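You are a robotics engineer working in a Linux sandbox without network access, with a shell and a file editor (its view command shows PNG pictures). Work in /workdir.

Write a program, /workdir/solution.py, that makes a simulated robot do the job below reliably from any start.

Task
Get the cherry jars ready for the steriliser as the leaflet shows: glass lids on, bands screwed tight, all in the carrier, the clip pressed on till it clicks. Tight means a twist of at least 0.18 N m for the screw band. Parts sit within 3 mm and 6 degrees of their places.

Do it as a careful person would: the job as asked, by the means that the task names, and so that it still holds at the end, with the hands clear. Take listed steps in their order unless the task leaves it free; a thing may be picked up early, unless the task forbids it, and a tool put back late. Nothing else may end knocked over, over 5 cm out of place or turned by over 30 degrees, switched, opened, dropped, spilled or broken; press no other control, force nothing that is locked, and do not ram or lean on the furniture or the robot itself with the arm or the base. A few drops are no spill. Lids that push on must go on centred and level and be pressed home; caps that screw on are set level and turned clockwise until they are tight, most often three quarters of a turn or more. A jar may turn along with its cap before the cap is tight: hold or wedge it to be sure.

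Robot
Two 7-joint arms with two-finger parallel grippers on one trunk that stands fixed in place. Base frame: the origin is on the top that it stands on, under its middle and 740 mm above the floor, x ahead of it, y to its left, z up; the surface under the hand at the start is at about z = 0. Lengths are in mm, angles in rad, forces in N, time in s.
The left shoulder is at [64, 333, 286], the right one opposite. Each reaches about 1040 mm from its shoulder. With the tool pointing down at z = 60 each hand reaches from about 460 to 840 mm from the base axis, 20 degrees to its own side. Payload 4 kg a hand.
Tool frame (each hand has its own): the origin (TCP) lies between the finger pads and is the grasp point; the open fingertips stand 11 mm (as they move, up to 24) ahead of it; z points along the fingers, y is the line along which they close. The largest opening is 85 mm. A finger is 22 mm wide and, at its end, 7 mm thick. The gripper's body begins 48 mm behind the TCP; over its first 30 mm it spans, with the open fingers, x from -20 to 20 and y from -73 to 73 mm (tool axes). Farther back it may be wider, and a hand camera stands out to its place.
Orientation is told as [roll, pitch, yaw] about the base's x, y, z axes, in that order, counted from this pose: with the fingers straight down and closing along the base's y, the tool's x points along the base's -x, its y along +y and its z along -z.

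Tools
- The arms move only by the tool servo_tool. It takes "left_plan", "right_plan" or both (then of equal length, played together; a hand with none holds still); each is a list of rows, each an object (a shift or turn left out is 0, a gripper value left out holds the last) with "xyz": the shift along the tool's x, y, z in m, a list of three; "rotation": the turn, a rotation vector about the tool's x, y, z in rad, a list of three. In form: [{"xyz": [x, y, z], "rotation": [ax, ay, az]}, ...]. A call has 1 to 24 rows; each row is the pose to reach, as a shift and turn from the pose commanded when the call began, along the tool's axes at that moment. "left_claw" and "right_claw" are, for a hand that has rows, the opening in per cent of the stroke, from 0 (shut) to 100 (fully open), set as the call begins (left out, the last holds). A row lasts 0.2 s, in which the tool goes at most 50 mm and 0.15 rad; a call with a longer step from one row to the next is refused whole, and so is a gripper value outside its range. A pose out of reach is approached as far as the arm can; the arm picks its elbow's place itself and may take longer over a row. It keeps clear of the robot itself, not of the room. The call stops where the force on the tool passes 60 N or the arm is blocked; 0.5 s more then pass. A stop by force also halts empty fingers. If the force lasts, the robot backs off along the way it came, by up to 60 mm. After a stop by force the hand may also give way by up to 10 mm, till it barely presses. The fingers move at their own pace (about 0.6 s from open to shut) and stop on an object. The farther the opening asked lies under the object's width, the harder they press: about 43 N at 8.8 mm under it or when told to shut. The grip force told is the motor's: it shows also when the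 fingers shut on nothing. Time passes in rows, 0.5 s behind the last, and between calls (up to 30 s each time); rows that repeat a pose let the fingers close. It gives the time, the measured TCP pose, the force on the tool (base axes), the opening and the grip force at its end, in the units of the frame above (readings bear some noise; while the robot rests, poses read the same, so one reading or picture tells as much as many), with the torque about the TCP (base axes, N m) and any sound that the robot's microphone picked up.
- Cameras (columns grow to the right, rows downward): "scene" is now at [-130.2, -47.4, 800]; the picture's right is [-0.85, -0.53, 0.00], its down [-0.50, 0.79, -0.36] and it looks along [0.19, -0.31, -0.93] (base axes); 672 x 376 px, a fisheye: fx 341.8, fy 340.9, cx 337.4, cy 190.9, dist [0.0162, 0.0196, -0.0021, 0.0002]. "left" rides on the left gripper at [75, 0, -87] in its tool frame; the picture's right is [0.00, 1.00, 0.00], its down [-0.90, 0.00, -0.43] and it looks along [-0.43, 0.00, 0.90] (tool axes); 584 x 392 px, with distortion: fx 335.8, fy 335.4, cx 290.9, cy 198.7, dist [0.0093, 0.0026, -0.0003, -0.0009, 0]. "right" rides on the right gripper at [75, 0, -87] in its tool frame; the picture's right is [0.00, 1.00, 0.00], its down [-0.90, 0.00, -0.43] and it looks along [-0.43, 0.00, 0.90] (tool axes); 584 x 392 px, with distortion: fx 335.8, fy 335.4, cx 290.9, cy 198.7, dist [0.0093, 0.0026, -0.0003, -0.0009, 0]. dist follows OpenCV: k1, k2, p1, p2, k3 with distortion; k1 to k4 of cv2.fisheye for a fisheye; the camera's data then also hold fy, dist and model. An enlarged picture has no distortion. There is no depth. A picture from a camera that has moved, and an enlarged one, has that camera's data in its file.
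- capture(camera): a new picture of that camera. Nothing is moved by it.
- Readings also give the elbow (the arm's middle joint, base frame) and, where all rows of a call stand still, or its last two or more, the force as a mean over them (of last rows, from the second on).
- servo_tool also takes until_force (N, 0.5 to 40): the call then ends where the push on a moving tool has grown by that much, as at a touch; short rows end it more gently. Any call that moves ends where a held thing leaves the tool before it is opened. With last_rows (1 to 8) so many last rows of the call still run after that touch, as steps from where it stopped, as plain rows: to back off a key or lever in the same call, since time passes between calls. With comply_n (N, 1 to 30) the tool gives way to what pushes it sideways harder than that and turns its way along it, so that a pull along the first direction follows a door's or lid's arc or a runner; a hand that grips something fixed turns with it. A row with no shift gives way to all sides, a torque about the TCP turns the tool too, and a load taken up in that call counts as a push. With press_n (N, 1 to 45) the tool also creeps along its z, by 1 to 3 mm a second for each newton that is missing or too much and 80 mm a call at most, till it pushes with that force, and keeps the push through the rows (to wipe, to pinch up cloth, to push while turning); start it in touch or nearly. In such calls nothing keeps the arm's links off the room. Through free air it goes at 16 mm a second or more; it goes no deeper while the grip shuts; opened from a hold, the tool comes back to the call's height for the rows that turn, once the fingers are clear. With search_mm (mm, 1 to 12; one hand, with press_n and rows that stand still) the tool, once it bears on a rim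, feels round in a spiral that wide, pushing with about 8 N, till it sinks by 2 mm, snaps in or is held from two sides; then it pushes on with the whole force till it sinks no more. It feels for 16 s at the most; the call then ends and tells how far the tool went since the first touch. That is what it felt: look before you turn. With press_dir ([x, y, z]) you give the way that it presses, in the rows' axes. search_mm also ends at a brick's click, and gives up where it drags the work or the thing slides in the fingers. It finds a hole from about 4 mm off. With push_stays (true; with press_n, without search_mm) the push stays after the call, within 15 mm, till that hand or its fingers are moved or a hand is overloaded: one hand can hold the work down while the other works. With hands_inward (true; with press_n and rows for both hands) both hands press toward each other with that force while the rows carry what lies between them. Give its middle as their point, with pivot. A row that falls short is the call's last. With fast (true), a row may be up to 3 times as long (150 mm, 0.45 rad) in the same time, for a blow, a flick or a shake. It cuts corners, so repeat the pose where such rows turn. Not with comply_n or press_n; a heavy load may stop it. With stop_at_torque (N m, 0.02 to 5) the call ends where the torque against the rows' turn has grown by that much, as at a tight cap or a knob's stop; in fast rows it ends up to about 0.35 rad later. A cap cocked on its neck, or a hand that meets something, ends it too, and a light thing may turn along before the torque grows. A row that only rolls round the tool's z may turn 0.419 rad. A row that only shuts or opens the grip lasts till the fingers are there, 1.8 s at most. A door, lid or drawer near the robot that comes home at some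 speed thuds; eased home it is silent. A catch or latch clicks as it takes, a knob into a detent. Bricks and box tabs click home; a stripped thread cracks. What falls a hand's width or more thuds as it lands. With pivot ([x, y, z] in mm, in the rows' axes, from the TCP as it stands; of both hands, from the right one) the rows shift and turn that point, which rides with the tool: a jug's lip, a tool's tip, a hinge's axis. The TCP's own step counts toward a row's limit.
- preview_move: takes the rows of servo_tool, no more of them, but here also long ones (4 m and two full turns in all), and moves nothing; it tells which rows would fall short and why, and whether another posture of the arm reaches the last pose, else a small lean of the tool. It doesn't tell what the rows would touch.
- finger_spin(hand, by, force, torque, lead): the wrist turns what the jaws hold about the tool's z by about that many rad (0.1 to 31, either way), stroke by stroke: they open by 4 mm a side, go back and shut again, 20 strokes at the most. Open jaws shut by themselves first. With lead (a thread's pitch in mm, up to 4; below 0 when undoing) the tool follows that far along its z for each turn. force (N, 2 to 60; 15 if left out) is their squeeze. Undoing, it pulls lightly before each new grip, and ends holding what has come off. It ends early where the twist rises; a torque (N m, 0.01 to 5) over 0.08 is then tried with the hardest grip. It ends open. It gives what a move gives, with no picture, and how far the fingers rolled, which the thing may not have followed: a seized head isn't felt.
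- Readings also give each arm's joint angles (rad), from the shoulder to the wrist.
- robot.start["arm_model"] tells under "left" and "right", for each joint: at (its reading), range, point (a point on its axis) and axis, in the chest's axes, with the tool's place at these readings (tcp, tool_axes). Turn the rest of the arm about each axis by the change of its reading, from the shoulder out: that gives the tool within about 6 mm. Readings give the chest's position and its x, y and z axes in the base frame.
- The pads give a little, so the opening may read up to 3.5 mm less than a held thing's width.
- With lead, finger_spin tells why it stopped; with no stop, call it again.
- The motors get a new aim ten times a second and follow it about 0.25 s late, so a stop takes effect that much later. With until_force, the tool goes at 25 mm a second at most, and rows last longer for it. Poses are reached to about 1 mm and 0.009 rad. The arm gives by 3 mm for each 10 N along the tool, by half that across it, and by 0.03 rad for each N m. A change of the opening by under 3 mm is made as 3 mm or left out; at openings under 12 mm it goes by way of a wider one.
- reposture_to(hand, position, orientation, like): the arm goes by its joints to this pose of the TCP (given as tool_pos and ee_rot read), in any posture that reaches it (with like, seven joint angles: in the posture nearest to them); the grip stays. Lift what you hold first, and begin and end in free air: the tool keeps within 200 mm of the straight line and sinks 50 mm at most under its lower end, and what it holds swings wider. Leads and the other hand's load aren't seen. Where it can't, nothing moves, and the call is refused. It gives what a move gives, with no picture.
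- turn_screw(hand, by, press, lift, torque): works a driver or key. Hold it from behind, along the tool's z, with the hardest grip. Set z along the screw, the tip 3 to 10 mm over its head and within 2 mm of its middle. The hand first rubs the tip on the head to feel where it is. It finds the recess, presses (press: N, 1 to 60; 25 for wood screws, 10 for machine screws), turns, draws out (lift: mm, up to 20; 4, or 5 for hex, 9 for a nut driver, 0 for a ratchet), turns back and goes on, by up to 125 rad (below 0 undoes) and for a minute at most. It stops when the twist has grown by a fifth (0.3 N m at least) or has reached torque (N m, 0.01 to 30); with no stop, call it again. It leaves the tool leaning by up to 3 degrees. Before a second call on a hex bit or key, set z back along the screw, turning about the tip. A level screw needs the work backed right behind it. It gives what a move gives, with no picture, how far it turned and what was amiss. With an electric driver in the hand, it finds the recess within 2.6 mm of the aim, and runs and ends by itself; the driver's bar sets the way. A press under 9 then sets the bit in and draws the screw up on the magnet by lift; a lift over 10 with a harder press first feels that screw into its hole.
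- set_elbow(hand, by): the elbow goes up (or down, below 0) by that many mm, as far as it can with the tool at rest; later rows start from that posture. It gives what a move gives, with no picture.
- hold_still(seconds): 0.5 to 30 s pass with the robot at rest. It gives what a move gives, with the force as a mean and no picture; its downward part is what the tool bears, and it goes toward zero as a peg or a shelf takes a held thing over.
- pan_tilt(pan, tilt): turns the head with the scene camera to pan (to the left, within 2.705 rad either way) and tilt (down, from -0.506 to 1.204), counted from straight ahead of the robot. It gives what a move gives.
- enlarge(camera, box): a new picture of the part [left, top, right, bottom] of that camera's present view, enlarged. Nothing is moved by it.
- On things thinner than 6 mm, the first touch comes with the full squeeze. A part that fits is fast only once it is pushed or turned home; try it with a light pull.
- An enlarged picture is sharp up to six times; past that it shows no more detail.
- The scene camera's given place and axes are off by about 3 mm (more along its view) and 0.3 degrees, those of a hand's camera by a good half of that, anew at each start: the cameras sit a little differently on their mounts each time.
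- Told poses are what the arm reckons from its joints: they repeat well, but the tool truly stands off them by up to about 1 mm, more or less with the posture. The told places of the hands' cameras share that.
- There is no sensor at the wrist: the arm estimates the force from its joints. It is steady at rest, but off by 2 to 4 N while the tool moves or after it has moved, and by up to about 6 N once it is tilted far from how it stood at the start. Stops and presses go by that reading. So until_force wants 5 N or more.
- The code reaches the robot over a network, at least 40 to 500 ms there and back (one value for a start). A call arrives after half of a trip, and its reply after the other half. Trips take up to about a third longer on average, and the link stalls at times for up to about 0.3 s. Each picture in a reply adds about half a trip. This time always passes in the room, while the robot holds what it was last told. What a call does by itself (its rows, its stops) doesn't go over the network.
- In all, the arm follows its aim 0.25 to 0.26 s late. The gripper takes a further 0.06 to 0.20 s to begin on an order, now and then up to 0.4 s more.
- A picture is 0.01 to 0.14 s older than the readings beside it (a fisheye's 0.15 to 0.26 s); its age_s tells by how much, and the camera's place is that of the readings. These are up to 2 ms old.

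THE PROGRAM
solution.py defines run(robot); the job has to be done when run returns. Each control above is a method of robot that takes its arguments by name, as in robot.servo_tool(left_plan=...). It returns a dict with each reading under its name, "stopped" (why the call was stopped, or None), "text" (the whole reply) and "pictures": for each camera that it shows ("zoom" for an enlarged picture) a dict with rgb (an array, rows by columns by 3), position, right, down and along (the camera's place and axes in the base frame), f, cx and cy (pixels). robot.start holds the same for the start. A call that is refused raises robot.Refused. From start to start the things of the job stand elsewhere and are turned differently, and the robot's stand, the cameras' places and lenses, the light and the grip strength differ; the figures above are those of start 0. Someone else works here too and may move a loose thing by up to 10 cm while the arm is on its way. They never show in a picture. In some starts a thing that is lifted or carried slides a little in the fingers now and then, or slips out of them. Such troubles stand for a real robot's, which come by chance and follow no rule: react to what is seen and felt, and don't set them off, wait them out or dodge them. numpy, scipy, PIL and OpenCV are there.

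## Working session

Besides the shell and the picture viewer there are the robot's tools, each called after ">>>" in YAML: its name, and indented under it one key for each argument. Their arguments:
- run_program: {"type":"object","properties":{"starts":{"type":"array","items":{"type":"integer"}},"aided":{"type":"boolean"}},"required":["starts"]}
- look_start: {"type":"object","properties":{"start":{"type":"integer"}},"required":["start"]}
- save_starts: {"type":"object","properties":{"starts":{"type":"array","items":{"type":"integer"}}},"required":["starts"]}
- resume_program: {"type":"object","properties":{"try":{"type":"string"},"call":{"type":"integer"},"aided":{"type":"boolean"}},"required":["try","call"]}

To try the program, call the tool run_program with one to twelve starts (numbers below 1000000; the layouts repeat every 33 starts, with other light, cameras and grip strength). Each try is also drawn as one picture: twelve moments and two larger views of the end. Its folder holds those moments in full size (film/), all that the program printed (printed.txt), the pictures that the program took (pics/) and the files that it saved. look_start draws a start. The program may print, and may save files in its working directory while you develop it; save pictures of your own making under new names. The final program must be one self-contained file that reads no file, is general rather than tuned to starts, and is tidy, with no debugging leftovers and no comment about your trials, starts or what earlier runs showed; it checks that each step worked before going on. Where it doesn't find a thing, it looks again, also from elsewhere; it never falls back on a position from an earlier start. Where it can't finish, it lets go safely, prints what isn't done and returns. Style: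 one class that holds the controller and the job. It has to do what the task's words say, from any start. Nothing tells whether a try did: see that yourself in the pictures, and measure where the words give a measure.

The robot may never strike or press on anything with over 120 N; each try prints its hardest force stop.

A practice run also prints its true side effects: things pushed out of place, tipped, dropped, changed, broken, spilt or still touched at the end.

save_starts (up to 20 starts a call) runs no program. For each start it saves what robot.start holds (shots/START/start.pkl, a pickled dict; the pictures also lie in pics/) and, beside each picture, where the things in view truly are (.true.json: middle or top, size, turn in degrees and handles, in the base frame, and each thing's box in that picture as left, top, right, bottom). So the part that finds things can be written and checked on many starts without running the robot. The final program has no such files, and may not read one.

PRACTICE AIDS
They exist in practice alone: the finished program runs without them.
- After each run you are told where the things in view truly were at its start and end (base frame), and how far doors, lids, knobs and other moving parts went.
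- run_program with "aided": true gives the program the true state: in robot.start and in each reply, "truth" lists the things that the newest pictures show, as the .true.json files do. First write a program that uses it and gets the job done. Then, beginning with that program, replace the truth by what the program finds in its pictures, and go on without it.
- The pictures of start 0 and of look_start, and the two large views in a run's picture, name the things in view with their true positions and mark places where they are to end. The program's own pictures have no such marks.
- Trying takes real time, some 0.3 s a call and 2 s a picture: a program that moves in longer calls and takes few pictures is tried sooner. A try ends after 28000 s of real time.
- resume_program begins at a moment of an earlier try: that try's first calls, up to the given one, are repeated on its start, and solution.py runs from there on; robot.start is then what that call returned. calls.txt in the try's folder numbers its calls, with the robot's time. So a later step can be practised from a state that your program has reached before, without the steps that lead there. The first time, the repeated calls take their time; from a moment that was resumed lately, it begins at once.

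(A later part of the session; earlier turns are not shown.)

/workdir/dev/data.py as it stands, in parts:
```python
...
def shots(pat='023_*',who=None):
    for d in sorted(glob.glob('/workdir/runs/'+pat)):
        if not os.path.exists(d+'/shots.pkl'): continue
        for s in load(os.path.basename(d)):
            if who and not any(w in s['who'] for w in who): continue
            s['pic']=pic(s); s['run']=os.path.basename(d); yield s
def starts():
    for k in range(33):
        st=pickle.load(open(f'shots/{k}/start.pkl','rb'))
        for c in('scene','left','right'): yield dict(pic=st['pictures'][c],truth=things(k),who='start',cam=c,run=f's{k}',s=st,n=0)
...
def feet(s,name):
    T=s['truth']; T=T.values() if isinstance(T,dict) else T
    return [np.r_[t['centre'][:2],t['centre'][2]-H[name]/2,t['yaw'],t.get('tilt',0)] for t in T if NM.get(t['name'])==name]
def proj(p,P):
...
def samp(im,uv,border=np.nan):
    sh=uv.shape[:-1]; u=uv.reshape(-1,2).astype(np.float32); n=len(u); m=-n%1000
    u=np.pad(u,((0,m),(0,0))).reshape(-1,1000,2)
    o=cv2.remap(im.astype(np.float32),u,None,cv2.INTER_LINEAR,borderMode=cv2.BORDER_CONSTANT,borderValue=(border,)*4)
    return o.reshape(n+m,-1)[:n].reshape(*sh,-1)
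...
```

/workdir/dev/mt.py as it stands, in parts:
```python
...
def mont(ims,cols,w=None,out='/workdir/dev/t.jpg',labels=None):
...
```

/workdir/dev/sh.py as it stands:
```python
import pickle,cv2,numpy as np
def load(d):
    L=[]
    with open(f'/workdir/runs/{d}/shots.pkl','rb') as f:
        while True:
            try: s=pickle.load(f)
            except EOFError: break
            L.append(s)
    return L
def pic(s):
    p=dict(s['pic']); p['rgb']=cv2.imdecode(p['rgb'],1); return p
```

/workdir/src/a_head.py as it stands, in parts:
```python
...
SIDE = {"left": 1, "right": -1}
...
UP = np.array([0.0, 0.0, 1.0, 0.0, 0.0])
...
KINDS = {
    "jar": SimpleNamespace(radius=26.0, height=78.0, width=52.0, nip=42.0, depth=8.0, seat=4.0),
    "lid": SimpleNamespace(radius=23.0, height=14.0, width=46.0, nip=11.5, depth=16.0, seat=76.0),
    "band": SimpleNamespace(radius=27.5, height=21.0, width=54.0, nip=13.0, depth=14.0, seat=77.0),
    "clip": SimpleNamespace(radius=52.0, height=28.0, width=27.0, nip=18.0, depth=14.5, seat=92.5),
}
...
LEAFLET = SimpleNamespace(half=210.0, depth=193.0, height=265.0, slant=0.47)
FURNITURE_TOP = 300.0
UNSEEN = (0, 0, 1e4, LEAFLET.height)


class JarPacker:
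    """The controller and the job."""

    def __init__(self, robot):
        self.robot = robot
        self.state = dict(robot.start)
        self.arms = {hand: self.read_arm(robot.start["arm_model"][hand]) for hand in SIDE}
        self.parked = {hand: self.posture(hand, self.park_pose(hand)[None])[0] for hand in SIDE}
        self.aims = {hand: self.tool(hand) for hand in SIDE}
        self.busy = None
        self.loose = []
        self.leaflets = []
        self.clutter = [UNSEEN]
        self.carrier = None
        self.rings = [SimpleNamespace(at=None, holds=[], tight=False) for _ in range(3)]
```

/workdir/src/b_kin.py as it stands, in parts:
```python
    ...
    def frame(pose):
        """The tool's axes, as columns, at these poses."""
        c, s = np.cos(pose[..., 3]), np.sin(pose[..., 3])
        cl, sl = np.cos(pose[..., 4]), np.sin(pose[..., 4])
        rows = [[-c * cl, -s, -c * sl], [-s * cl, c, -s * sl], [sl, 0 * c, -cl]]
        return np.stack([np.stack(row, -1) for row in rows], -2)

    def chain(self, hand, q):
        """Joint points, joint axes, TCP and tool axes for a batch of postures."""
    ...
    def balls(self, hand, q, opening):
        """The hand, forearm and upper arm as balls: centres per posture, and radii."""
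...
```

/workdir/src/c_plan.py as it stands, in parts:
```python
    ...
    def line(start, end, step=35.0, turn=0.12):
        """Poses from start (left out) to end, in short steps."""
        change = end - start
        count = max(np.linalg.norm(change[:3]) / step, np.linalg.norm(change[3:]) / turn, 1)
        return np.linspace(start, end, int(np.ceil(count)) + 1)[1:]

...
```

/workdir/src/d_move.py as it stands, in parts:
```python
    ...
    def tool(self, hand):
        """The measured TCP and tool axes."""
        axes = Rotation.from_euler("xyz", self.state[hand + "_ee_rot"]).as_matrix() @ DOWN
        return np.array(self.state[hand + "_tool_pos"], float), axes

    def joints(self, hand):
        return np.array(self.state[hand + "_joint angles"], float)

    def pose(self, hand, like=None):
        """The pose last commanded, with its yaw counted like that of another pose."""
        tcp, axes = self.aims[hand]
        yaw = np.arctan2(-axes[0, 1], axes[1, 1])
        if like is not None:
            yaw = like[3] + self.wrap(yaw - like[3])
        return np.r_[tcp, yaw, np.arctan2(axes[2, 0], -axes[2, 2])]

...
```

View /workdir/dev/t.jpg

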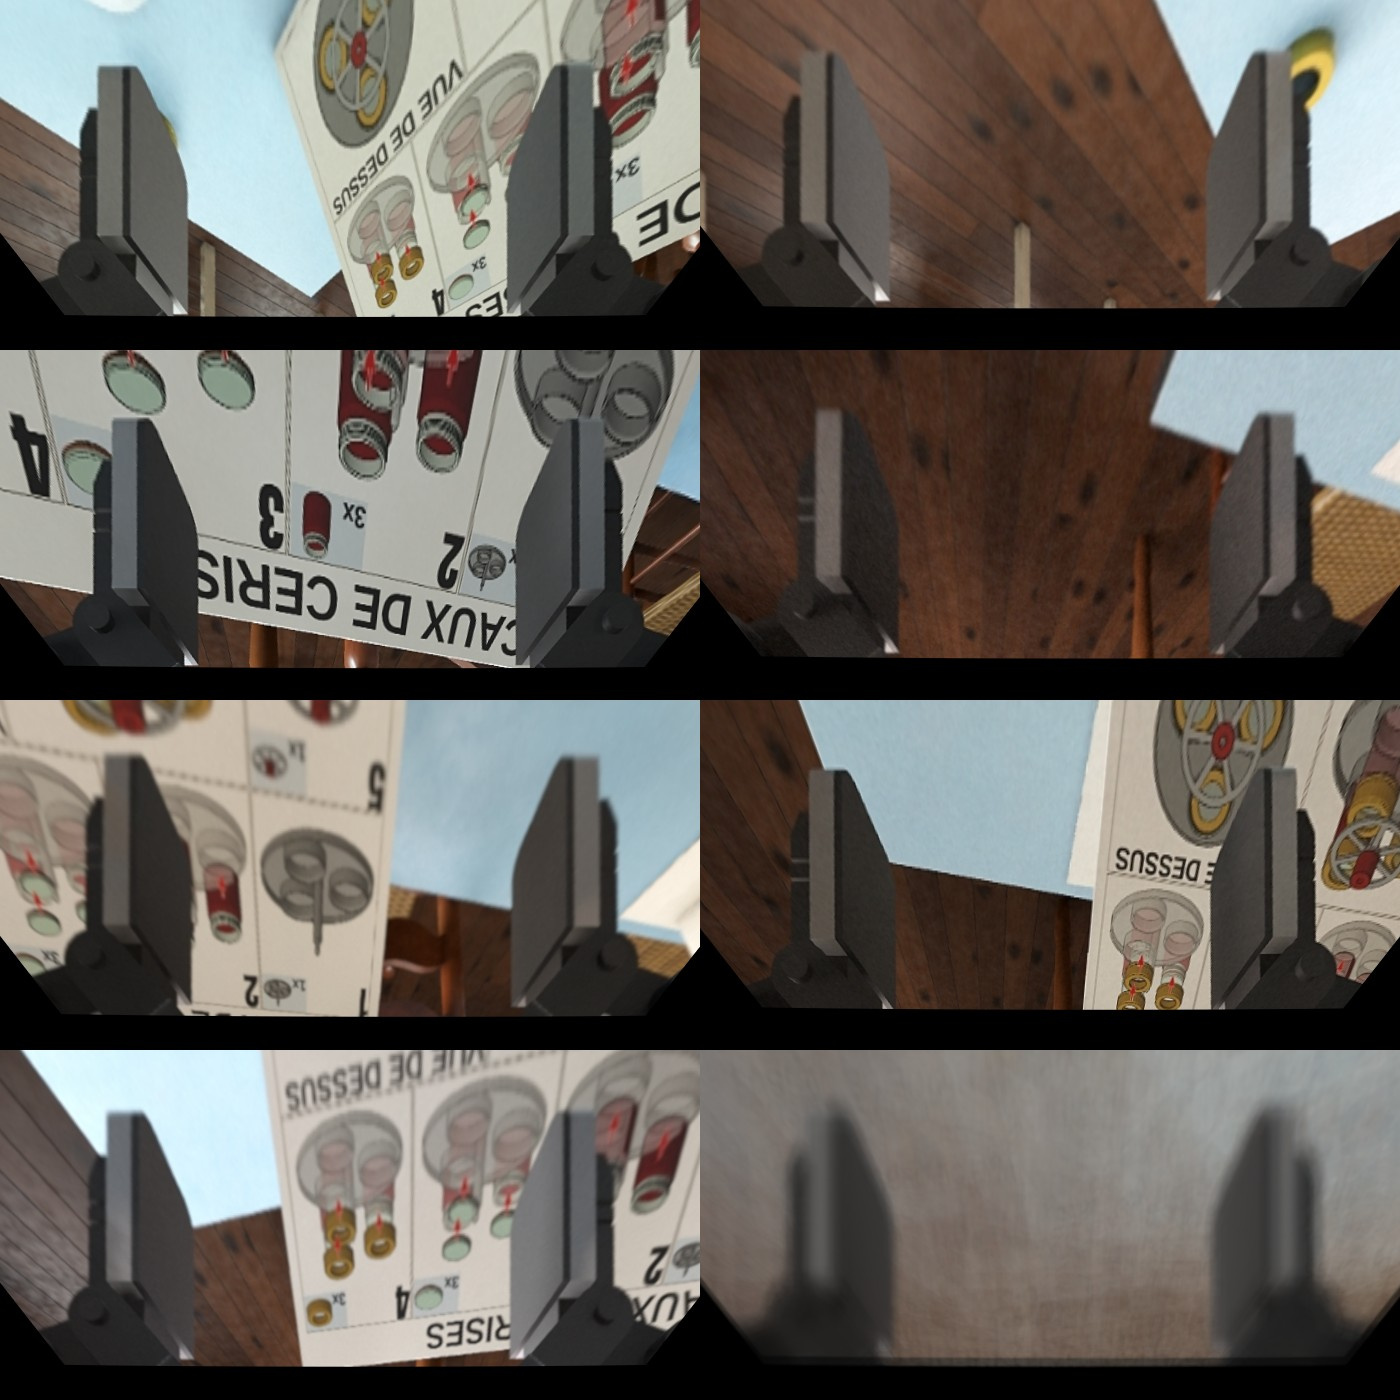

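```bash
cd /workdir && cat > /tmp/f.py <<'E'
import sys; sys.path.insert(0,'/workdir/dev')
from data import *; from mt import mont
from scipy.spatial.transform import Rotation
import itertools
DOWN=np.diag([-1.,1,-1])
def grads(p):
    g=cv2.GaussianBlur(np.log(p['rgb'].astype(np.float32)+12),(0,0),0.8); return np.dstack([cv2.Sobel(g,-1,1,0,scale=1/8),cv2.Sobel(g,-1,0,1,scale=1/8)])
def resp(p,G,P,T):
    uv=proj(p,P); t=proj(p,P+T*.5)-uv; t/=np.linalg.norm(t,axis=-1,keepdims=True)+1e-9
    e=np.linalg.norm(samp(G[...,:3],uv,0)*t[...,1:]-samp(G[...,3:],uv,0)*t[...,:1],axis=-1); return e/(e+.12)
SEG=[((11,43.7,7),(11,43.7,-23),10),((11,48.6,-2),(11,48.6,-23),8),((11,43,9),(11,48,9),8),((11,44,-25),(11,48,-25),5),((8,42.5,9),(-9,42.5,9),6),((-11,42.5,7),(-11,42.5,-10),4)]
def model():
    P=[];T=[]
    for a,b,n in SEG:
        for s in(1,-1):
            A,B=np.array(a)*[1,s,1],np.array(b)*[1,s,1]; P.append(np.linspace(A,B,n)); T.append(np.tile((B-A)/np.linalg.norm(B-A),(n,1)))
    return np.vstack(P),np.vstack(T)
P0,T0=model()
acc=[];D=[];told=[]
for s in starts():
    if s['cam']=='scene': continue
    h=s['cam']; R=Rotation.from_euler('xyz',s['s'][h+'_ee_rot']).as_matrix()@DOWN; t=np.array(s['s'][h+'_tool_pos']); p=s['pic']; G=grads(p)
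    d=np.zeros(3)
    for span,n in((5,8),(.8,4),(.2,2)):
        g=d+np.array(list(itertools.product(np.linspace(-span,span,2*n+1),repeat=3)))
        sc=resp(p,G,t+(P0+g[:,None])@R.T,T0@R.T).mean(1); d=g[sc.argmax()]
    D.append(np.r_[d,sc.max()]); told.append(R.T@(np.array(p['position'])-t))
    y,z=np.meshgrid(np.arange(-62,62,.1),np.arange(15,-35,-.1))
    acc.append(samp(p['rgb'],proj(p,t+(np.stack([0*y+11,y,z],-1)+d)@R.T),0))
D=np.array(D);told=np.array(told); print('d mean',D.mean(0).round(2),'sd',D.std(0).round(2),'min',D.min(0).round(2),'max',D.max(0).round(2)); print('told',told.mean(0).round(2),told.std(0).round(2)); print('true',(told-D[:,:3]).mean(0).round(2),(told-D[:,:3]).std(0).round(2)); print(np.corrcoef(D.T).round(2))
m=np.clip(np.mean(acc,0)*1.7,0,255).astype(np.uint8).copy()
for q in P0:
    k=(11-75)/(q[0]-75); yy=q[1]*k; zz=-87+(q[2]+87)*k
    cv2.circle(m,(int((yy+62)*10),int((15-zz)*10)),2,(255,0,0),-1)
mont([m],1)
E
time python /tmp/f.py
```

```text
d mean [ 0.62  0.5  -1.06  0.63] sd [1.26 1.01 1.94 0.03] min [-2.3  -1.35 -4.8   0.55] max [3.65 3.12 4.7  0.68]
told [ 74.95   0.49 -86.62] [0.14 0.24 0.88]
true [ 7.434e+01 -1.000e-02 -8.555e+01] [1.24 0.98 1.76]
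[[ 1.    0.08 -0.36 -0.01]
 [ 0.08  1.    0.04  0.11]
 [-0.36  0.04  1.   -0.31]
 [-0.01  0.11 -0.31  1.  ]]
real	0m18.555s
user	0m16.311s
sys	0m3.052s
```

View /workdir/dev/t.jpg

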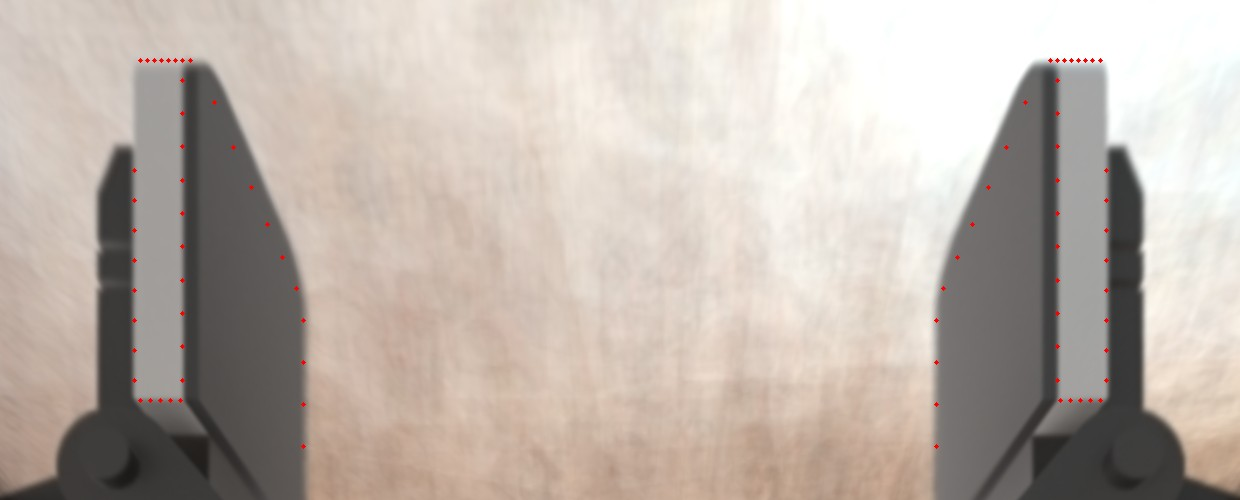

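```bash
cd /workdir && cat > /tmp/g.py <<'E'
import sys; sys.path.insert(0,'/workdir/dev')
from data import *; from mt import mont
from scipy.spatial.transform import Rotation
DOWN=np.diag([-1.,1,-1])
import collections
A=collections.defaultdict(list)
for s in itertools.chain(shots('023_start3[34]'),shots('023_start16')) if (itertools:=__import__('itertools')) else 0:
    if s['cam']=='scene': continue
    h=s['cam']; R=Rotation.from_euler('xyz',s['s'][h+'_ee_rot']).as_matrix()@DOWN; t=np.array(s['s'][h+'_tool_pos']); p=s['pic']
    A[s['run'],h].append(np.r_[R.T@(np.array(p['position'])-t),R.T@p['along'],R.T@p['right']])
for k,v in A.items(): print(k,np.mean(v,0).round(3),np.std(v,0).round(3)[:3])
for s in starts():
    if s['cam']=='scene' or int(s['run'][1:])>7: continue
    h=s['cam']; R=Rotation.from_euler('xyz',s['s'][h+'_ee_rot']).as_matrix()@DOWN; t=np.array(s['s'][h+'_tool_pos']); p=s['pic']
    print(s['run'],h,(R.T@(np.array(p['position'])-t)).round(2),(R.T@p['along']).round(3),s['s'][h+'_width'],p['f'],p['rgb'].shape)
E
python /tmp/g.py
```

```text
('023_start33', 'left') [ 74.958   0.671 -87.469  -0.43   -0.      0.903  -0.      1.      0.   ] [0.289 0.259 0.362]
('023_start33', 'right') [ 74.876   0.375 -85.643  -0.431  -0.      0.902  -0.      1.     -0.   ] [0.178 0.304 0.338]
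('023_start34', 'left') [ 75.02    0.724 -87.5    -0.43    0.      0.903  -0.      1.     -0.   ] [0.238 0.203 0.165]
('023_start34', 'right') [ 74.931   0.346 -85.689  -0.431   0.      0.903   0.      1.     -0.   ] [0.243 0.272 0.311]
('023_start16', 'left') [ 74.971   0.851 -87.401  -0.43   -0.      0.903  -0.      1.      0.   ] [0.237 0.352 0.272]
('023_start16', 'right') [ 74.884   0.408 -85.718  -0.43   -0.      0.903   0.      1.      0.   ] [0.247 0.303 0.333]
s0 left [ 74.73   0.42 -87.55] [-0.429  0.001  0.903] 85.1 335.8 (392, 584, 3)
s0 right [ 74.9    0.38 -85.8 ] [-0.43   0.001  0.903] 85.1 335.8 (392, 584, 3)
s1 left [ 74.78   0.63 -87.55] [-0.432  0.     0.902] 85.2 335.8 (392, 584, 3)
s1 right [ 74.9   0.1 -85.8] [-0.431  0.     0.902] 85.2 335.8 (392, 584, 3)
s2 left [ 75.2    0.42 -87.6 ] [-0.431  0.     0.902] 85.1 335.8 (392, 584, 3)
s2 right [ 74.8    0.48 -86.  ] [-0.43  -0.001  0.903] 85.1 335.8 (392, 584, 3)
s3 left [ 74.9   0.8 -87.4] [-0.431 -0.001  0.902] 85.0 335.8 (392, 584, 3)
s3 right [ 75.03   0.15 -85.85] [-0.431 -0.001  0.902] 85.0 335.8 (392, 584, 3)
s4 left [ 74.9    0.65 -87.5 ] [-0.43   0.     0.903] 85.3 335.8 (392, 584, 3)
s4 right [ 74.9   0.3 -85.9] [-0.43   0.001  0.903] 85.3 335.8 (392, 584, 3)
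s5 left [ 75.08   0.84 -87.45] [-0.43  -0.002  0.903] 85.2 335.8 (392, 584, 3)
s5 right [ 74.7   0.4 -85.7] [-0.429 -0.001  0.903] 85.2 335.8 (392, 584, 3)
s6 left [ 75.     0.75 -87.7 ] [-0.431 -0.002  0.902] 85.2 335.8 (392, 584, 3)
s6 right [ 75.1   0.3 -85.7] [-0.43  -0.     0.903] 85.2 335.8 (392, 584, 3)
s7 left [ 75.13   0.5  -87.55] [-0.43  -0.001  0.903] 85.1 335.8 (392, 584, 3)
s7 right [ 75.     0.15 -85.6 ] [-0.431  0.     0.902] 85.1 335.8 (392, 584, 3)
```

```bash
cd /workdir; cat > /tmp/v.py <<'E'
import sys; sys.path.insert(0,'/workdir/dev')
from data import *; from mt import mont
ims=[];lab=[]
for r in('33','38','44'):
    S=[s for s in shots('023_start'+r) if 'survey' in s['who']][:5]
    ims+=[s['pic']['rgb'] for s in S]; lab+=[r+s['cam'] for s in S]
    x,y=np.meshgrid(np.arange(900,-300,-4.),np.arange(1100,-900,-4.),indexing='ij'); P=np.stack([x,y,0*x],-1)
    top=np.zeros(x.shape+(3,))
    for s in S[:2]+[S[2],S[4],S[3]]:
        c=samp(s['pic']['rgb'],proj(s['pic'],P)); ok=np.isfinite(c[...,0]); ok&=(top[...,2]<=top[...,0]*1.08)&((c[...,2]>c[...,0]*1.08)|(s['cam']=='scene')|(top.sum(-1)==0)); top[ok]=c[ok]
    ims.append(top); lab.append('top')
mont(ims,3,w=600,labels=lab)
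E
python /tmp/v.py; ls runs/021_* -d | wc -l
```

```text
12
```

View /workdir/dev/t.jpg

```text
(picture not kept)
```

```bash
cd /workdir && cat > src/e_see.py <<'E'

    # ------------------------------------------------------------------ pictures

    def look(self, camera):
        """Takes a picture and works out its edges and its colours relative to the table's."""
        view = SimpleNamespace(**self.call("capture", camera=camera)["pictures"][camera])
        view.axes = np.array([view.right, view.down, view.along], float).T
        view.eye = np.array(view.position, float)
        if camera in SIDE:
            view.eye -= self.tool(camera)[1] @ self.mounts[camera]
        arms = [self.balls(hand, self.joints(hand)[None], self.state[hand + "_width"]) for hand in SIDE]
        view.blocks = np.vstack([np.c_[centres[0], radii] for centres, radii in arms])
        shades = cv2.GaussianBlur(np.log(view.rgb.astype(np.float32) + 10), (0, 0), 0.8)
        view.slopes = [cv2.Sobel(shades, -1, *order, scale=1 / 8) for order in ((1, 0), (0, 1))]
        tints = cv2.GaussianBlur(shades, (0, 0), 0.7) @ TINTS
        bright = tints[tints[..., 2] > np.median(tints[..., 2])]
        cool = bright[bright[:, 0] <= np.quantile(bright[:, 0], 0.1)]
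        table = np.median(bright[bright[:, 0] < np.median(cool[:, 0]) + 0.05], 0)
        warm, green, light = np.moveaxis(tints - table, -1, 0)

        def ramp(value, none, full):
            return np.clip((value - none) / (full - none), 0, 1)

        bare = ramp(warm, 0.18, 0.10) * ramp(light, -1.5, -1.1)
        view.shows = {
            "table": bare,
            "red": ramp(-green - 0.2 * warm, 0.0, 0.12),
            "brass": np.maximum(ramp(warm, 0.4, 0.6) * ramp(green, -0.02, 0.04), ramp(light, 0.05, 0.2) * (1 - bare)),
            "pale": ramp(warm, 0.14, 0.26) * ramp(warm, 0.8, 0.6) * ramp(light, -0.6, -0.35),
            "grey": ramp(warm, 0.06, 0.16) * ramp(warm, 0.6, 0.45),
            "dark": ramp(light, -0.15, -0.6),
        }
        return view

    @staticmethod
    def project(view, points):
        """The pixels that show these points."""
        x, y, z = np.moveaxis((points - view.eye) @ view.axes, -1, 0)
        k = view.dist
        if view.model == "fisheye":
            aside = np.hypot(x, y) + 1e-9
            angle = np.arctan2(aside, z)
            scale = angle * np.polyval([*k[3::-1], 1], angle ** 2) / aside
            x, y = x * scale, y * scale
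        else:
            x, y = x / np.maximum(z, 1e-3), y / np.maximum(z, 1e-3)
            square = np.minimum(x * x + y * y, 2)
            scale = 1 + square * (k[0] + square * k[1]) + 2 * (k[2] * y + k[3] * x) * (square < 2)
            x, y = x * scale + k[3] * square, y * scale + k[2] * square
        return np.stack([view.f * x + view.cx, view.fy * y + view.cy], -1)

    @staticmethod
    def sample(image, pixels):
        """The image's values at these pixels; 0 outside it."""
        flat = pixels.reshape(-1, 2).astype(np.float32)
        block = np.pad(flat, ((0, 1000 - len(flat) % 1000), (0, 0))).reshape(-1, 1000, 2)
        values = cv2.remap(image, block, None, cv2.INTER_LINEAR)
        return values.reshape(-1, *image.shape[2:])[:len(flat)].reshape(pixels.shape[:-1] + image.shape[2:])

    def visible(self, view, points):
        """Which points are in the picture with no part of the robot, or of its load, in front."""
        pixels = self.project(view, points)
        seen = ((pixels > 2) & (pixels < np.array(view.rgb.shape[1::-1]) - 3)).all(-1)
        rays = points - view.eye
        lengths = np.linalg.norm(rays, axis=-1)
        for *centre, radius in view.blocks:
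            offset = centre - view.eye
            if offset @ offset > (radius + 12) ** 2:
                along = rays @ offset / lengths
                seen &= (offset @ offset - along ** 2 > radius ** 2) | (along > lengths) | (along < 0)
        return seen

    def contrast(self, view, points, tangents):
        """How clearly, from 0 to 1, the picture has an edge through each point along its tangent."""
        pixels = self.project(view, points)
        way = self.project(view, points + tangents / 2) - pixels
        way /= np.linalg.norm(way, axis=-1, keepdims=True) + 1e-9
        across, down = (self.sample(slope, pixels) for slope in view.slopes)
        strength = np.linalg.norm(across * way[..., 1:] - down * way[..., :1], axis=-1)
        return strength / (strength + 0.1)

    def fit(self, view, edges, origin, axes, spans, step):
        """Shifts and turns a model till its edges lie on the picture's.

        edges are points with tangents in the model's frame, which starts at origin with these axes.
        spans say how far it may shift along them and turn about them; step is the first grid's, in mm.
        Gives the origin, the axes and the mean contrast.
        """
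        size = np.linalg.norm(edges[:, :3], axis=1).max()
        spans = np.array(spans, float)
        steps = np.array([1, 1, 1, 1 / size, 1 / size, 1 / size]) * step
        counts = np.ceil(spans / steps)
        for _ in range(4):
            grid = steps * np.array(list(itertools.product(*(np.arange(-n, n + 1) for n in counts))))
            origins = origin + grid[:, :3] @ axes.T
            frames = axes @ Rotation.from_rotvec(grid[:, 3:]).as_matrix()
            scores = np.concatenate([
                self.contrast(view, origins[i:i + 1000, None] + edges[:, :3] @ frames[i:i + 1000].transpose(0, 2, 1),
                              edges[:, 3:] @ frames[i:i + 1000].transpose(0, 2, 1)).mean(1)
                for i in range(0, len(grid), 1000)])
            origin, axes = origins[scores.argmax()], frames[scores.argmax()]
            steps, counts = steps / 2, 2 * (spans > 0)
        return origin, axes, scores.max()

    def calibrate(self, hand):
        """Finds how the hand's camera sits on its mount from where it shows the open finger pads."""
        view = self.look(hand)
        edges = [np.c_[np.linspace(a, b, 8), np.tile(np.subtract(b, a) / 20, (8, 1))] * [1, side, 1, 1, side, 1]
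                 for a, b in PAD_EDGES for side in (1, -1)]
        tcp, axes = self.tool(hand)
        origin = self.fit(view, np.vstack(edges), tcp, axes, (5, 5, 6, 0, 0, 0), 0.6)[0]
        self.mounts[hand] = self.mounts[hand] + (origin - tcp) @ axes
E
python - <<'E'
import re
s=open('/workdir/src/a_head.py').read()
s=s.replace('''UNSEEN = (0, 0, 1e4, LEAFLET.height)
''','''UNSEEN = (0, 0, 1e4, LEAFLET.height)

# Edges of an open finger's pad in the tool frame, each from one end to the other.
PAD_EDGES = [((11, 43.7, 7), (11, 43.7, -23)), ((11, 48.6, -2), (11, 48.6, -23)), ((11, 43, 8.8), (11, 48, 8.8)),
             ((11, 44, -25), (11, 48, -25)), ((6, 42.3, 9.8), (-7, 42.3, 9.8))]
# From the logarithms of red, green and blue to warmth, greenness and lightness.
TINTS = np.array([[1, -1 / 2, 1 / 3], [0, 1, 1 / 3], [-1, -1 / 2, 1 / 3]], np.float32)
''').replace('''        self.busy = None
''','''        self.mounts = {hand: np.zeros(3) for hand in SIDE}
        self.busy = None
''')
open('/workdir/src/a_head.py','w').write(s)
E
cat > dev/off.py <<'E'
"""offline JarPacker fed with recorded shots"""
import sys; sys.path.insert(0,'/workdir/dev')
from data import *; from mt import mont
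exec(''.join(open(f).read() for f in sorted(glob.glob('/workdir/src/*.py'))))
ST=pickle.load(open('/workdir/shots/16/start.pkl','rb'))
class Off(JarPacker):
    def __init__(j): super().__init__(SimpleNamespace(start=ST,Refused=KeyError)); j.queue=[]
    def call(j,c,**a):
        if c!='capture': return {'stopped':None,'text':''}
        s=j.queue.pop(0); j.state.update({k:v for k,v in s['s'].items() if k.startswith(('left_','right_'))})
        for h in SIDE: j.aims[h]=j.tool(h)
        return {'pictures':{a['camera']:s['pic']}}
    def view(j,s): j.queue=[s]; return j.look(s['cam'])
def runs(pat='023_*'):
    """yields (name, calibrated Off, shots)"""
    for d in sorted(glob.glob('/workdir/runs/'+pat)):
        S=list(shots(os.path.basename(d))); j=Off()
        if not S: continue
        for h in SIDE:
            j.queue=[next(s for s in S if s['cam']==h and s['s'][h+'_width']>84)]; j.calibrate(h)
        yield os.path.basename(d),j,S
E
cat > /tmp/rz.py <<'E'
import sys; sys.path.insert(0,'/workdir/dev')
from off import *
a=np.arange(72)*2*np.pi/72; U=np.c_[np.cos(a),np.sin(a),0*a]; T=np.cross([0,0,1.],U)
GUESS={'jar':[(21.7,61.5),(19.3,78)],'lid':[(22.7,14)],'band':[(26,21),(16.5,21)],'clip':[(51.5,3),(44,3),(13.5,28),(4.3,28)]}
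E={(k,h):[] for k in GUESS for h in SIDE}
for name,j,S in runs():
    print(name,{h:j.mounts[h].round(1).tolist() for h in SIDE})
    for s in S:
        if 'take' not in s['who'] or 'survey' in s['who']: continue
        tcp=np.array(s['s'][s['cam']+'_tool_pos'])
        for k in GUESS:
            for f in feet(s,k):
                if f[4]>2 or f[2]>2 or np.hypot(*(f[:2]-tcp[:2]))>8: continue
                v=j.view(s); f[2]=0; R=j.tool(s['cam'])[1]
                if R[2,2]>-.99: continue
                ed=np.vstack([np.c_[U*r+[0,0,z],T] for r,z in GUESS[k]])
                o,_,sc=j.fit(v,ed,f[:3],np.eye(3),(4,4,0,0,0,0),.5)
                o2,_,sc=j.fit(v,ed,o,np.eye(3),(2,2,4,0,0,0),.5)
                E[k,s['cam']].append(np.r_[((o-f[:3])@R)[:2],(o-f[:3])[:2],o2[2],sc])
for k,v in E.items():
    if v: print(k,len(v),np.mean(v,0).round(2),np.std(v,0).round(2))
E
time python /tmp/rz.py
```

```text
023_start16 {'left': [1.1, 1.6, 0.1], 'right': [-1.8, -0.7, 0.2]}
023_start33 {'left': [2.2, 0.8, -2.1], 'right': [1.4, 0.4, 1.1]}
023_start34 {'left': [-0.4, -0.1, -2.6], 'right': [-0.6, -0.3, 0.5]}
023_start37 {'left': [0.5, 0.5, -1.8], 'right': [1.3, 1.1, -2.3]}
023_start38 {'left': [1.8, -0.3, -3.6], 'right': [2.4, -0.2, 2.2]}
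023_start39 {'left': [1.1, -1.1, -2.5], 'right': [-0.1, 1.1, 0.1]}
023_start40 {'left': [-0.2, 2.3, 1.6], 'right': [-2.4, 1.4, 3.8]}
023_start44 {'left': [1.1, -0.4, -3.3], 'right': [2.2, 1.1, -3.3]}
023_start46 {'left': [0.7, -0.4, -1.0], 'right': [1.2, 0.9, 1.6]}
023_start48 {'left': [-0.8, 0.0, -0.2], 'right': [1.1, 1.0, -2.4]}
023_start60 {'left': [0.8, -0.1, 0.7], 'right': [0.3, 0.1, -2.8]}
023_start61 {'left': [-0.1, 1.1, -2.8], 'right': [2.2, 1.2, -1.3]}
('jar', 'left') 17 [ 0.86 -0.06 -0.06 -0.19 -0.12  0.6 ] [0.49 0.49 0.69 0.85 0.52 0.02]
('jar', 'right') 18 [ 0.94 -0.35 -0.34 -0.04 -0.58  0.6 ] [0.64 0.54 0.88 0.9  1.   0.02]
('lid', 'left') 12 [ 1.61  0.19 -0.59  0.14 -1.8   0.58] [0.32 1.05 1.13 1.48 1.55 0.07]
('lid', 'right') 17 [ 1.33 -0.57  0.72  0.28 -0.98  0.37] [1.84 1.89 2.22 1.88 1.95 0.28]
('band', 'left') 8 [ 0.1   0.43 -0.23  0.43 -2.14  0.74] [0.74 0.62 0.56 0.75 1.06 0.02]
('band', 'right') 13 [ 0.43 -0.46  0.14  0.13 -1.43  0.75] [0.41 0.63 0.71 0.65 1.26 0.02]
('clip', 'left') 1 [-0.12 -0.31 -0.12  0.31 -1.19  0.65] [0. 0. 0. 0. 0. 0.]
('clip', 'right') 5 [ 0.27 -0.03 -0.86 -0.16 -1.46  0.66] [0.68 1.06 0.54 0.77 0.28 0.02]
real	0m10.863s
user	0m10.696s
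sys	0m0.467s
```

```bash
cd /workdir && cat > /tmp/rz.py <<'E'
import sys; sys.path.insert(0,'/workdir/dev')
from off import *
a=np.arange(72)*2*np.pi/72; U=np.c_[np.cos(a),np.sin(a),0*a]; T=np.cross([0,0,1.],U)
RR={'jar':(16,28,-4,84),'lid':(16,28,-4,20),'band':(14,30,-4,26)}
acc={(k,m):[] for m in('loose','held') for k in RR}; crop={k:[] for k in acc}
for name,j,S in runs():
    for s in S:
        if 'survey' in s['who'] or not('take' in s['who'] or 'put' in s['who']): continue
        tcp,R=j.view(s) and j.tool(s['cam'])
        if R[2,2]>-.99: continue
        for k in RR:
            for f in feet(s,k):
                if f[4]>1 or np.hypot(*(f[:2]-tcp[:2]))>6: continue
                m='loose' if f[2]<2 and 'take' in s['who'] else 'held' if abs(f[2]+KINDS[k].nip+KINDS[k].depth-tcp[2])<2 else None
                if not m: continue
                v=j.view(s); c=f[:3].copy()
                if m=='loose': c[2]=0
                r0,r1,z0,z1=RR[k]; r=np.arange(r0,r1,.1); z=np.arange(z0,z1,.25 if k!='jar' else .75)[::-1]
                d=v.eye-c; d[2]=0; d/=np.linalg.norm(d); mm=U@d
                P=c+r[None,:,None,None]*U+z[:,None,None,None]*np.array([0,0,1.]); e=j.contrast(v,P,T)
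                acc[k,m].append(np.stack([e[...,mm>.6].mean(-1),e[...,abs(mm)<.6].mean(-1),e[...,mm<-.6].mean(-1)],-1))
ims=[]
for (k,mo),v in acc.items():
    m=np.mean(v,0); print(k,mo,len(v)); m=np.clip((m-.1)/(np.quantile(m,.998,axis=(0,1))-.1),0,1)**2*255; r0,r1,z0,z1=RR[k]
    S=36; Z=5.5 if k=='jar' else 16
    im=cv2.resize(m,(int((r1-r0)*S),int((z1-z0)*Z))).astype(np.uint8).copy()
    for r in range(r0,r1,1): x=int((r-r0+.05)*S); cv2.line(im,(x,0),(x,8),(255,255,255)); cv2.putText(im,str(r),(x,20),0,.4,(255,255,255))
    for z in range(z0,z1,4 if k=='jar' else 2): y=int((z1-z-.12)*Z); cv2.line(im,(0,y),(8,y),(255,255,255)); cv2.putText(im,str(z),(10,y+4),0,.4,(255,255,255))
    ims.append(im)
mont(ims,3)
E
time python /tmp/rz.py
```

```text
jar loose 35
lid loose 29
band loose 21
jar held 29
lid held 16
band held 18
real	0m46.245s
user	0m44.486s
sys	0m3.462s
```

View /workdir/dev/t.jpg

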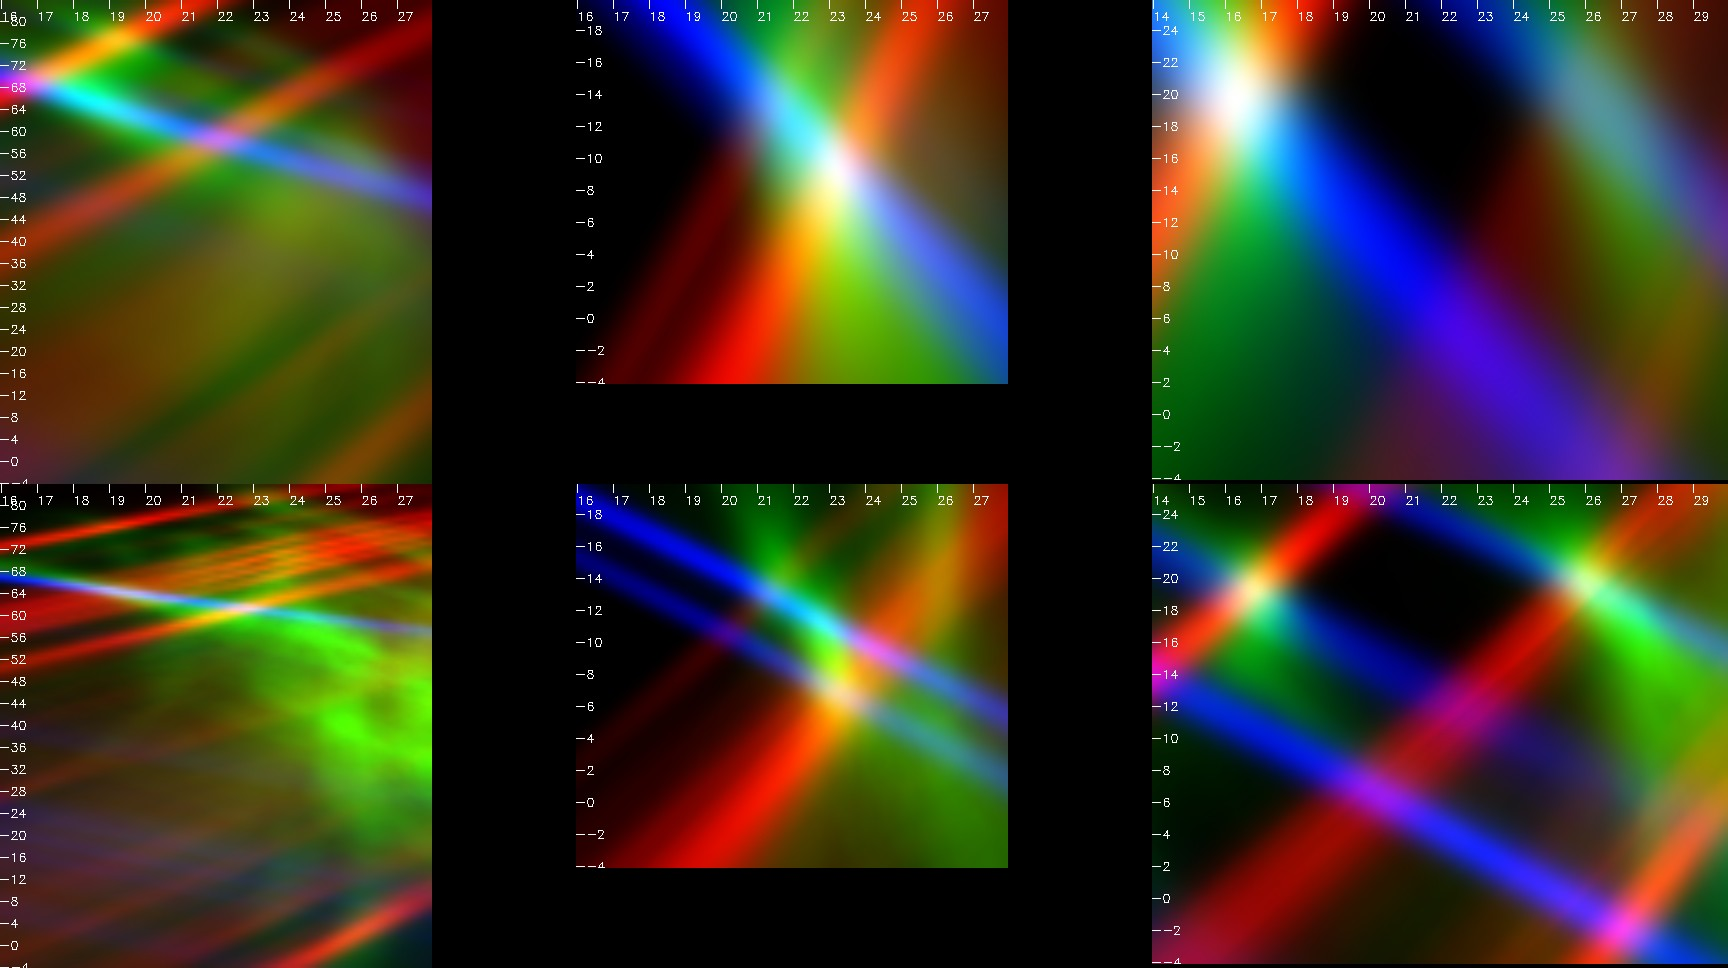

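```bash
cd /workdir && python - <<'E'
s=open('/workdir/src/a_head.py').read()
a=s.index('# Edges of an open'); b=s.index('# From the logarithms')
s=s[:a]+'''# Edges of an open finger's pad in the tool frame, each from one end to the other.
PAD_EDGES = [((11.3, 43.7, 5.7), (11.3, 43.7, -24)), ((11.3, 48.6, -3), (11.3, 48.6, -24)),
             ((11.3, 43, 7.5), (11.3, 48, 7.5)), ((11.3, 44, -26.3), (11.3, 48, -26.3)),
             ((6, 42.3, 8.5), (-7, 42.3, 8.5))]
# The circles that show as edges: radius, height, and seen on the near side (1), the far side (-1) or both.
RIMS = {
    "jar": [(22.2, 62, 0), (19.3, 78, 0), (25.8, 2, 1)],
    "mouth": [(22.2, 62, 0), (19.3, 78, 0)],
    "lid": [(23, 12.2, -1), (23, 6.5, 1)],
    "band": [(16.6, 20.8, 0), (25.9, 21, 0), (27.2, 0, 1)],
    "clip": [(4.3, 28, 0), (13.5, 28, 0), (44, 3, 0), (51.5, 3, 0)],
    "carrier": [(83, 13.5, 0), (86, 13.5, 0)],
    "ring": [(28.3, 24, 0), (30.8, 24, 0)],
}
# The colours by which a thing is known, each on a circle: colour, radius, height.
SIGNS = {
    "jar": [("red", 8, 62), ("red", 17, 62)],
    "lid": [("pale", 8, 14), ("pale", 17, 14)],
    "band": [("brass", 21.5, 21), ("dark", 11, 21)],
    "clip": [("red", 9, 28), ("grey", 47.5, 3)],
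    "carrier": [("grey", 78, 12), ("grey", 66, 12)],
}
CIRCLE = np.c_[np.cos(np.arange(48) * np.pi / 24), np.sin(np.arange(48) * np.pi / 24), np.zeros(48)]
'''+s[b:]
open('/workdir/src/a_head.py','w').write(s)
E
cat >> src/e_see.py <<'E'

    def rims(self, view, name, foot, axes=np.eye(3)):
        """The edges of a thing with its foot at this place that the camera can see, in the thing's frame."""
        toward = ((view.eye - foot) @ axes)[:2]
        facing = CIRCLE[:, :2] @ toward / (np.linalg.norm(toward) + 1e-9)
        edges = np.vstack([np.c_[CIRCLE * radius + [0, 0, height], np.cross(UP[:3], CIRCLE)][side * facing > -0.1]
                           for radius, height, side in RIMS[name]])
        return edges[self.visible(view, foot + edges[:, :3] @ axes.T)]

    def likeness(self, view, name, feet, radius, height):
        """How far, from 0 to 1, the colours are those of such a thing standing alone at each of these places."""
        scores = np.ones(len(feet))
        for colour, size, level in SIGNS[name]:
            alive = scores > 0.15
            points = feet[alive, None] + CIRCLE[::4] * size + [0, 0, level]
            scores[alive] *= self.sample(view.shows[colour], self.project(view, points)).mean(1)
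        alive = scores > 0.15
        outline = feet[alive, None] + CIRCLE[::2] * (radius + 9)
        outline[..., 2] += height * ((view.eye - feet[alive]) @ CIRCLE[::2].T < 0)
        scores[alive] *= self.sample(view.shows["table"], self.project(view, outline)).mean(1)
        scores[alive] *= self.visible(view, feet[alive] + [0, 0, height])
        return scores * alive
E
cat > /tmp/e.py <<'E'
import sys; sys.path.insert(0,'/workdir/dev')
from off import *
import collections
np.set_printoptions(suppress=True,linewidth=200)
E=collections.defaultdict(list)
def upaxes(R):
    y=R[:,1]*[1,1,0]; y/=np.linalg.norm(y); return np.c_[np.cross(y,[0,0,1.]),y,[0,0,1.]]
for name,j,S in runs():
    for s in S:
        if 'survey' in s['who'] or not('take' in s['who'] or 'put' in s['who']): continue
        v=j.view(s); tcp,R=j.tool(s['cam']); A=upaxes(R); w=s['s'][s['cam']+'_width']
        for k,K in KINDS.items():
            for f in feet(s,k):
                g=tcp+R[:,2]*K.depth
                if f[2]<2 and 'take' in s['who'] and f[4]<2 and np.hypot(*(f[:2]-g[:2]))<8:
                    f[2]=0; o,_,sc=j.fit(v,j.rims(v,k,f[:3]),f[:3],np.eye(3),(6,6,0,0,0,0),.5)
                    E['loose',k].append(np.r_[((o-f[:3])@A)[:2],sc,j.likeness(v,k,o[None],K.radius,K.height)])
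                if 'put' in s['who'] and abs(w-K.width)<3.5 and np.linalg.norm(f[:3]+[0,0,K.nip]-g)<14:
                    nom=g-[0,0,K.nip+3*abs(j.pose(s['cam'])[4])]
                    o,B,sc=j.fit(v,j.rims(v,k,nom,A)-[0,0,K.nip,0,0,0],nom+[0,0,K.nip],A,(3.5,1,11,0,.1,0),.7); o=o-B[:,2]*K.nip
                    tl=np.degrees(np.arcsin(B[:,2]@A[:,0]))
                    E['held',k].append(np.r_[(o-f[:3])@A,sc,tl,f[4],(f[:3]-nom)@A])
                    if k=='jar': print(name,s['n'],E['held',k][-1].round(1)) if abs(tl)>1.5 or f[4]>1.5 else 0
                    v.blocks=np.vstack([v.blocks,np.r_[o+[0,0,K.height/2 if k!='clip' else 3],K.radius+1],np.r_[o+[0,0,min(20,K.height/2)],min(K.radius,27)+1]])
                    if k in('lid','band'):
                        u='jar' if k=='lid' else 'lid'
                        for t in feet(s,u):
                            if np.hypot(*(t[:2]-g[:2]))<8 and abs(t[2]-KINDS[u].seat)<3:
                                t[2]=KINDS[u].seat; q,_,sc=j.fit(v,j.rims(v,'mouth' if u=='jar' else u,t[:3]),t[:3],np.eye(3),(6,6,0,0,0,0),.5)
                                E['goal',k].append(np.r_[((q-t[:3])@A)[:2],sc,((q-t[:3]-o+f[:3])@A)[:2]])
                    else:
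                        for t in feet(s,'carrier'):
                            c=t[:3]*[1,1,0]; RR=[47.5*np.array([np.cos(b),np.sin(b),0]) for b in np.radians(t[3]+90+np.arange(3)*120)]
                            tg=min(RR,key=lambda q:np.hypot(*(c+q-g)[:2])) if k=='jar' else np.zeros(3)
                            if np.hypot(*(c+tg-g)[:2])>8: continue
                            for J in feet(s,'jar'):
                                if abs(J[2]-4)<2: v.blocks=np.vstack([v.blocks]+[np.r_[J[:2],z,29] for z in(28,50,72)])
                            ed=np.vstack([j.rims(v,'carrier',c)]+[j.rims(v,'ring',c+q)+np.r_[q,0,0,0] for q in RR if k=='jar'])
                            q,B,sc=j.fit(v,ed,c,np.eye(3),(6,6,0,0,0,.12*(k=='jar')),.8); q=q+B@tg
                            E['goal',k].append(np.r_[((q-c-tg)@A)[:2],sc,((q-c-tg-o+f[:3])@A)[:2],len(ed)])
for k,v in sorted(E.items()):
    v=np.array(v); print(k,len(v),'\n mean',v.mean(0).round(2),'\n sd  ',v.std(0).round(2),'\n min ',v.min(0).round(2),'\n max ',v.max(0).round(2))
E
time python /tmp/e.py
```

```text
023_start38 39 [ 1.9 -0.1  0.4  0.5 -2.9  3.  -0.9 -0.4 -5.9]
023_start40 66 [-0.5  0.3  3.1  0.5 -2.   0.   0.3 -0.6 -0.8]
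('goal', 'band') 27 
 mean [-1.83 -0.24  0.65 -1.11 -0.21] 
 sd   [1.91 0.88 0.06 1.94 0.63] 
 min  [-5.1  -2.7   0.51 -3.76 -1.83] 
 max  [1.49 1.31 0.73 2.18 0.8 ]
('goal', 'clip') 6 
 mean [-0.12 -0.19  0.72  0.12 -0.14 46.67] 
 sd   [1.59 1.1  0.03 1.49 0.79 3.25] 
 min  [-1.99 -1.35  0.67 -1.2  -1.06 41.  ] 
 max  [ 3.11  2.02  0.76  3.35  1.21 50.  ]
('goal', 'jar') 33 
 mean [ -1.37  -0.22   0.65  -1.36  -0.14 145.7 ] 
 sd   [ 0.64  1.01  0.04  0.66  0.98 17.01] 
 min  [ -2.52  -1.53   0.57  -3.55  -1.51 134.  ] 
 max  [  0.22   4.51   0.73  -0.42   3.82 205.  ]
('goal', 'lid') 27 
 mean [-0.44 -0.36  0.62 -0.93 -0.13] 
 sd   [0.67 0.62 0.02 0.91 0.5 ] 
 min  [-1.62 -1.94  0.58 -2.34 -1.19] 
 max  [1.17 1.02 0.65 0.93 0.85]
('held', 'band') 28 
 mean [-0.69 -0.02  0.3   0.69  0.34  0.07 -0.03 -0.    0.15] 
 sd   [0.57 0.53 0.74 0.03 0.49 0.26 0.56 0.4  2.44] 
 min  [-1.63 -1.23 -1.39  0.64 -0.83  0.   -1.13 -0.73 -8.99] 
 max  [0.66 0.76 1.71 0.79 1.66 1.   1.08 0.8  6.81]
('held', 'clip') 6 
 mean [-0.24 -0.05 -0.08  0.64  0.25  0.    0.28  0.08  0.02] 
 sd   [0.35 0.45 0.47 0.02 0.23 0.   0.34 0.27 0.32] 
 min  [-0.79 -0.45 -0.7   0.61 -0.09  0.   -0.35 -0.27 -0.5 ] 
 max  [0.23 0.81 0.68 0.66 0.56 0.   0.64 0.52 0.5 ]
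('held', 'jar') 36 
 mean [-0.05 -0.1   1.17  0.55 -0.81  0.11 -0.09  0.06 -0.41] 
 sd   [0.61 0.5  0.74 0.03 0.5  0.52 0.56 0.57 1.08] 
 min  [-1.14 -1.39 -0.47  0.49 -2.95  0.   -1.15 -0.98 -5.89] 
 max  [ 1.94  0.69  3.05  0.61 -0.    3.    0.9   1.31  0.91]
('held', 'lid') 28 
 mean [ 0.5  -0.2  -1.22  0.63 -0.6   0.39 -0.1   0.12 -0.09] 
 sd   [0.86 0.55 0.73 0.05 2.86 0.56 0.56 0.52 0.71] 
 min  [-1.99 -1.65 -2.79  0.54 -2.98  0.   -1.02 -0.83 -2.89] 
 max  [1.93 0.89 0.64 0.75 8.09 2.   1.28 1.13 0.81]
('loose', 'band') 28 
 mean [-0.31 -0.16  0.72  0.99] 
 sd   [0.61 0.76 0.01 0.05] 
 min  [-1.28 -1.63  0.69  0.74] 
 max  [1.05 1.72 0.74 1.  ]
('loose', 'clip') 6 
 mean [-0.08 -0.09  0.66  0.96] 
 sd   [0.63 0.99 0.02 0.02] 
 min  [-0.78 -1.69  0.64  0.93] 
 max  [1.   1.45 0.69 0.98]
('loose', 'jar') 41 
 mean [-0.51 -0.33  0.58  0.7 ] 
 sd   [0.62 0.51 0.02 0.11] 
 min  [-1.98 -1.38  0.53  0.28] 
 max  [0.89 0.8  0.61 0.89]
('loose', 'lid') 40 
 mean [0.22 0.03 0.47 0.82] 
 sd   [1.32 1.3  0.21 0.38] 
 min  [-2.41 -1.91  0.04  0.  ] 
 max  [4.82 3.35 0.67 1.  ]
real	1m6.774s
user	1m8.180s
sys	0m2.833s
```

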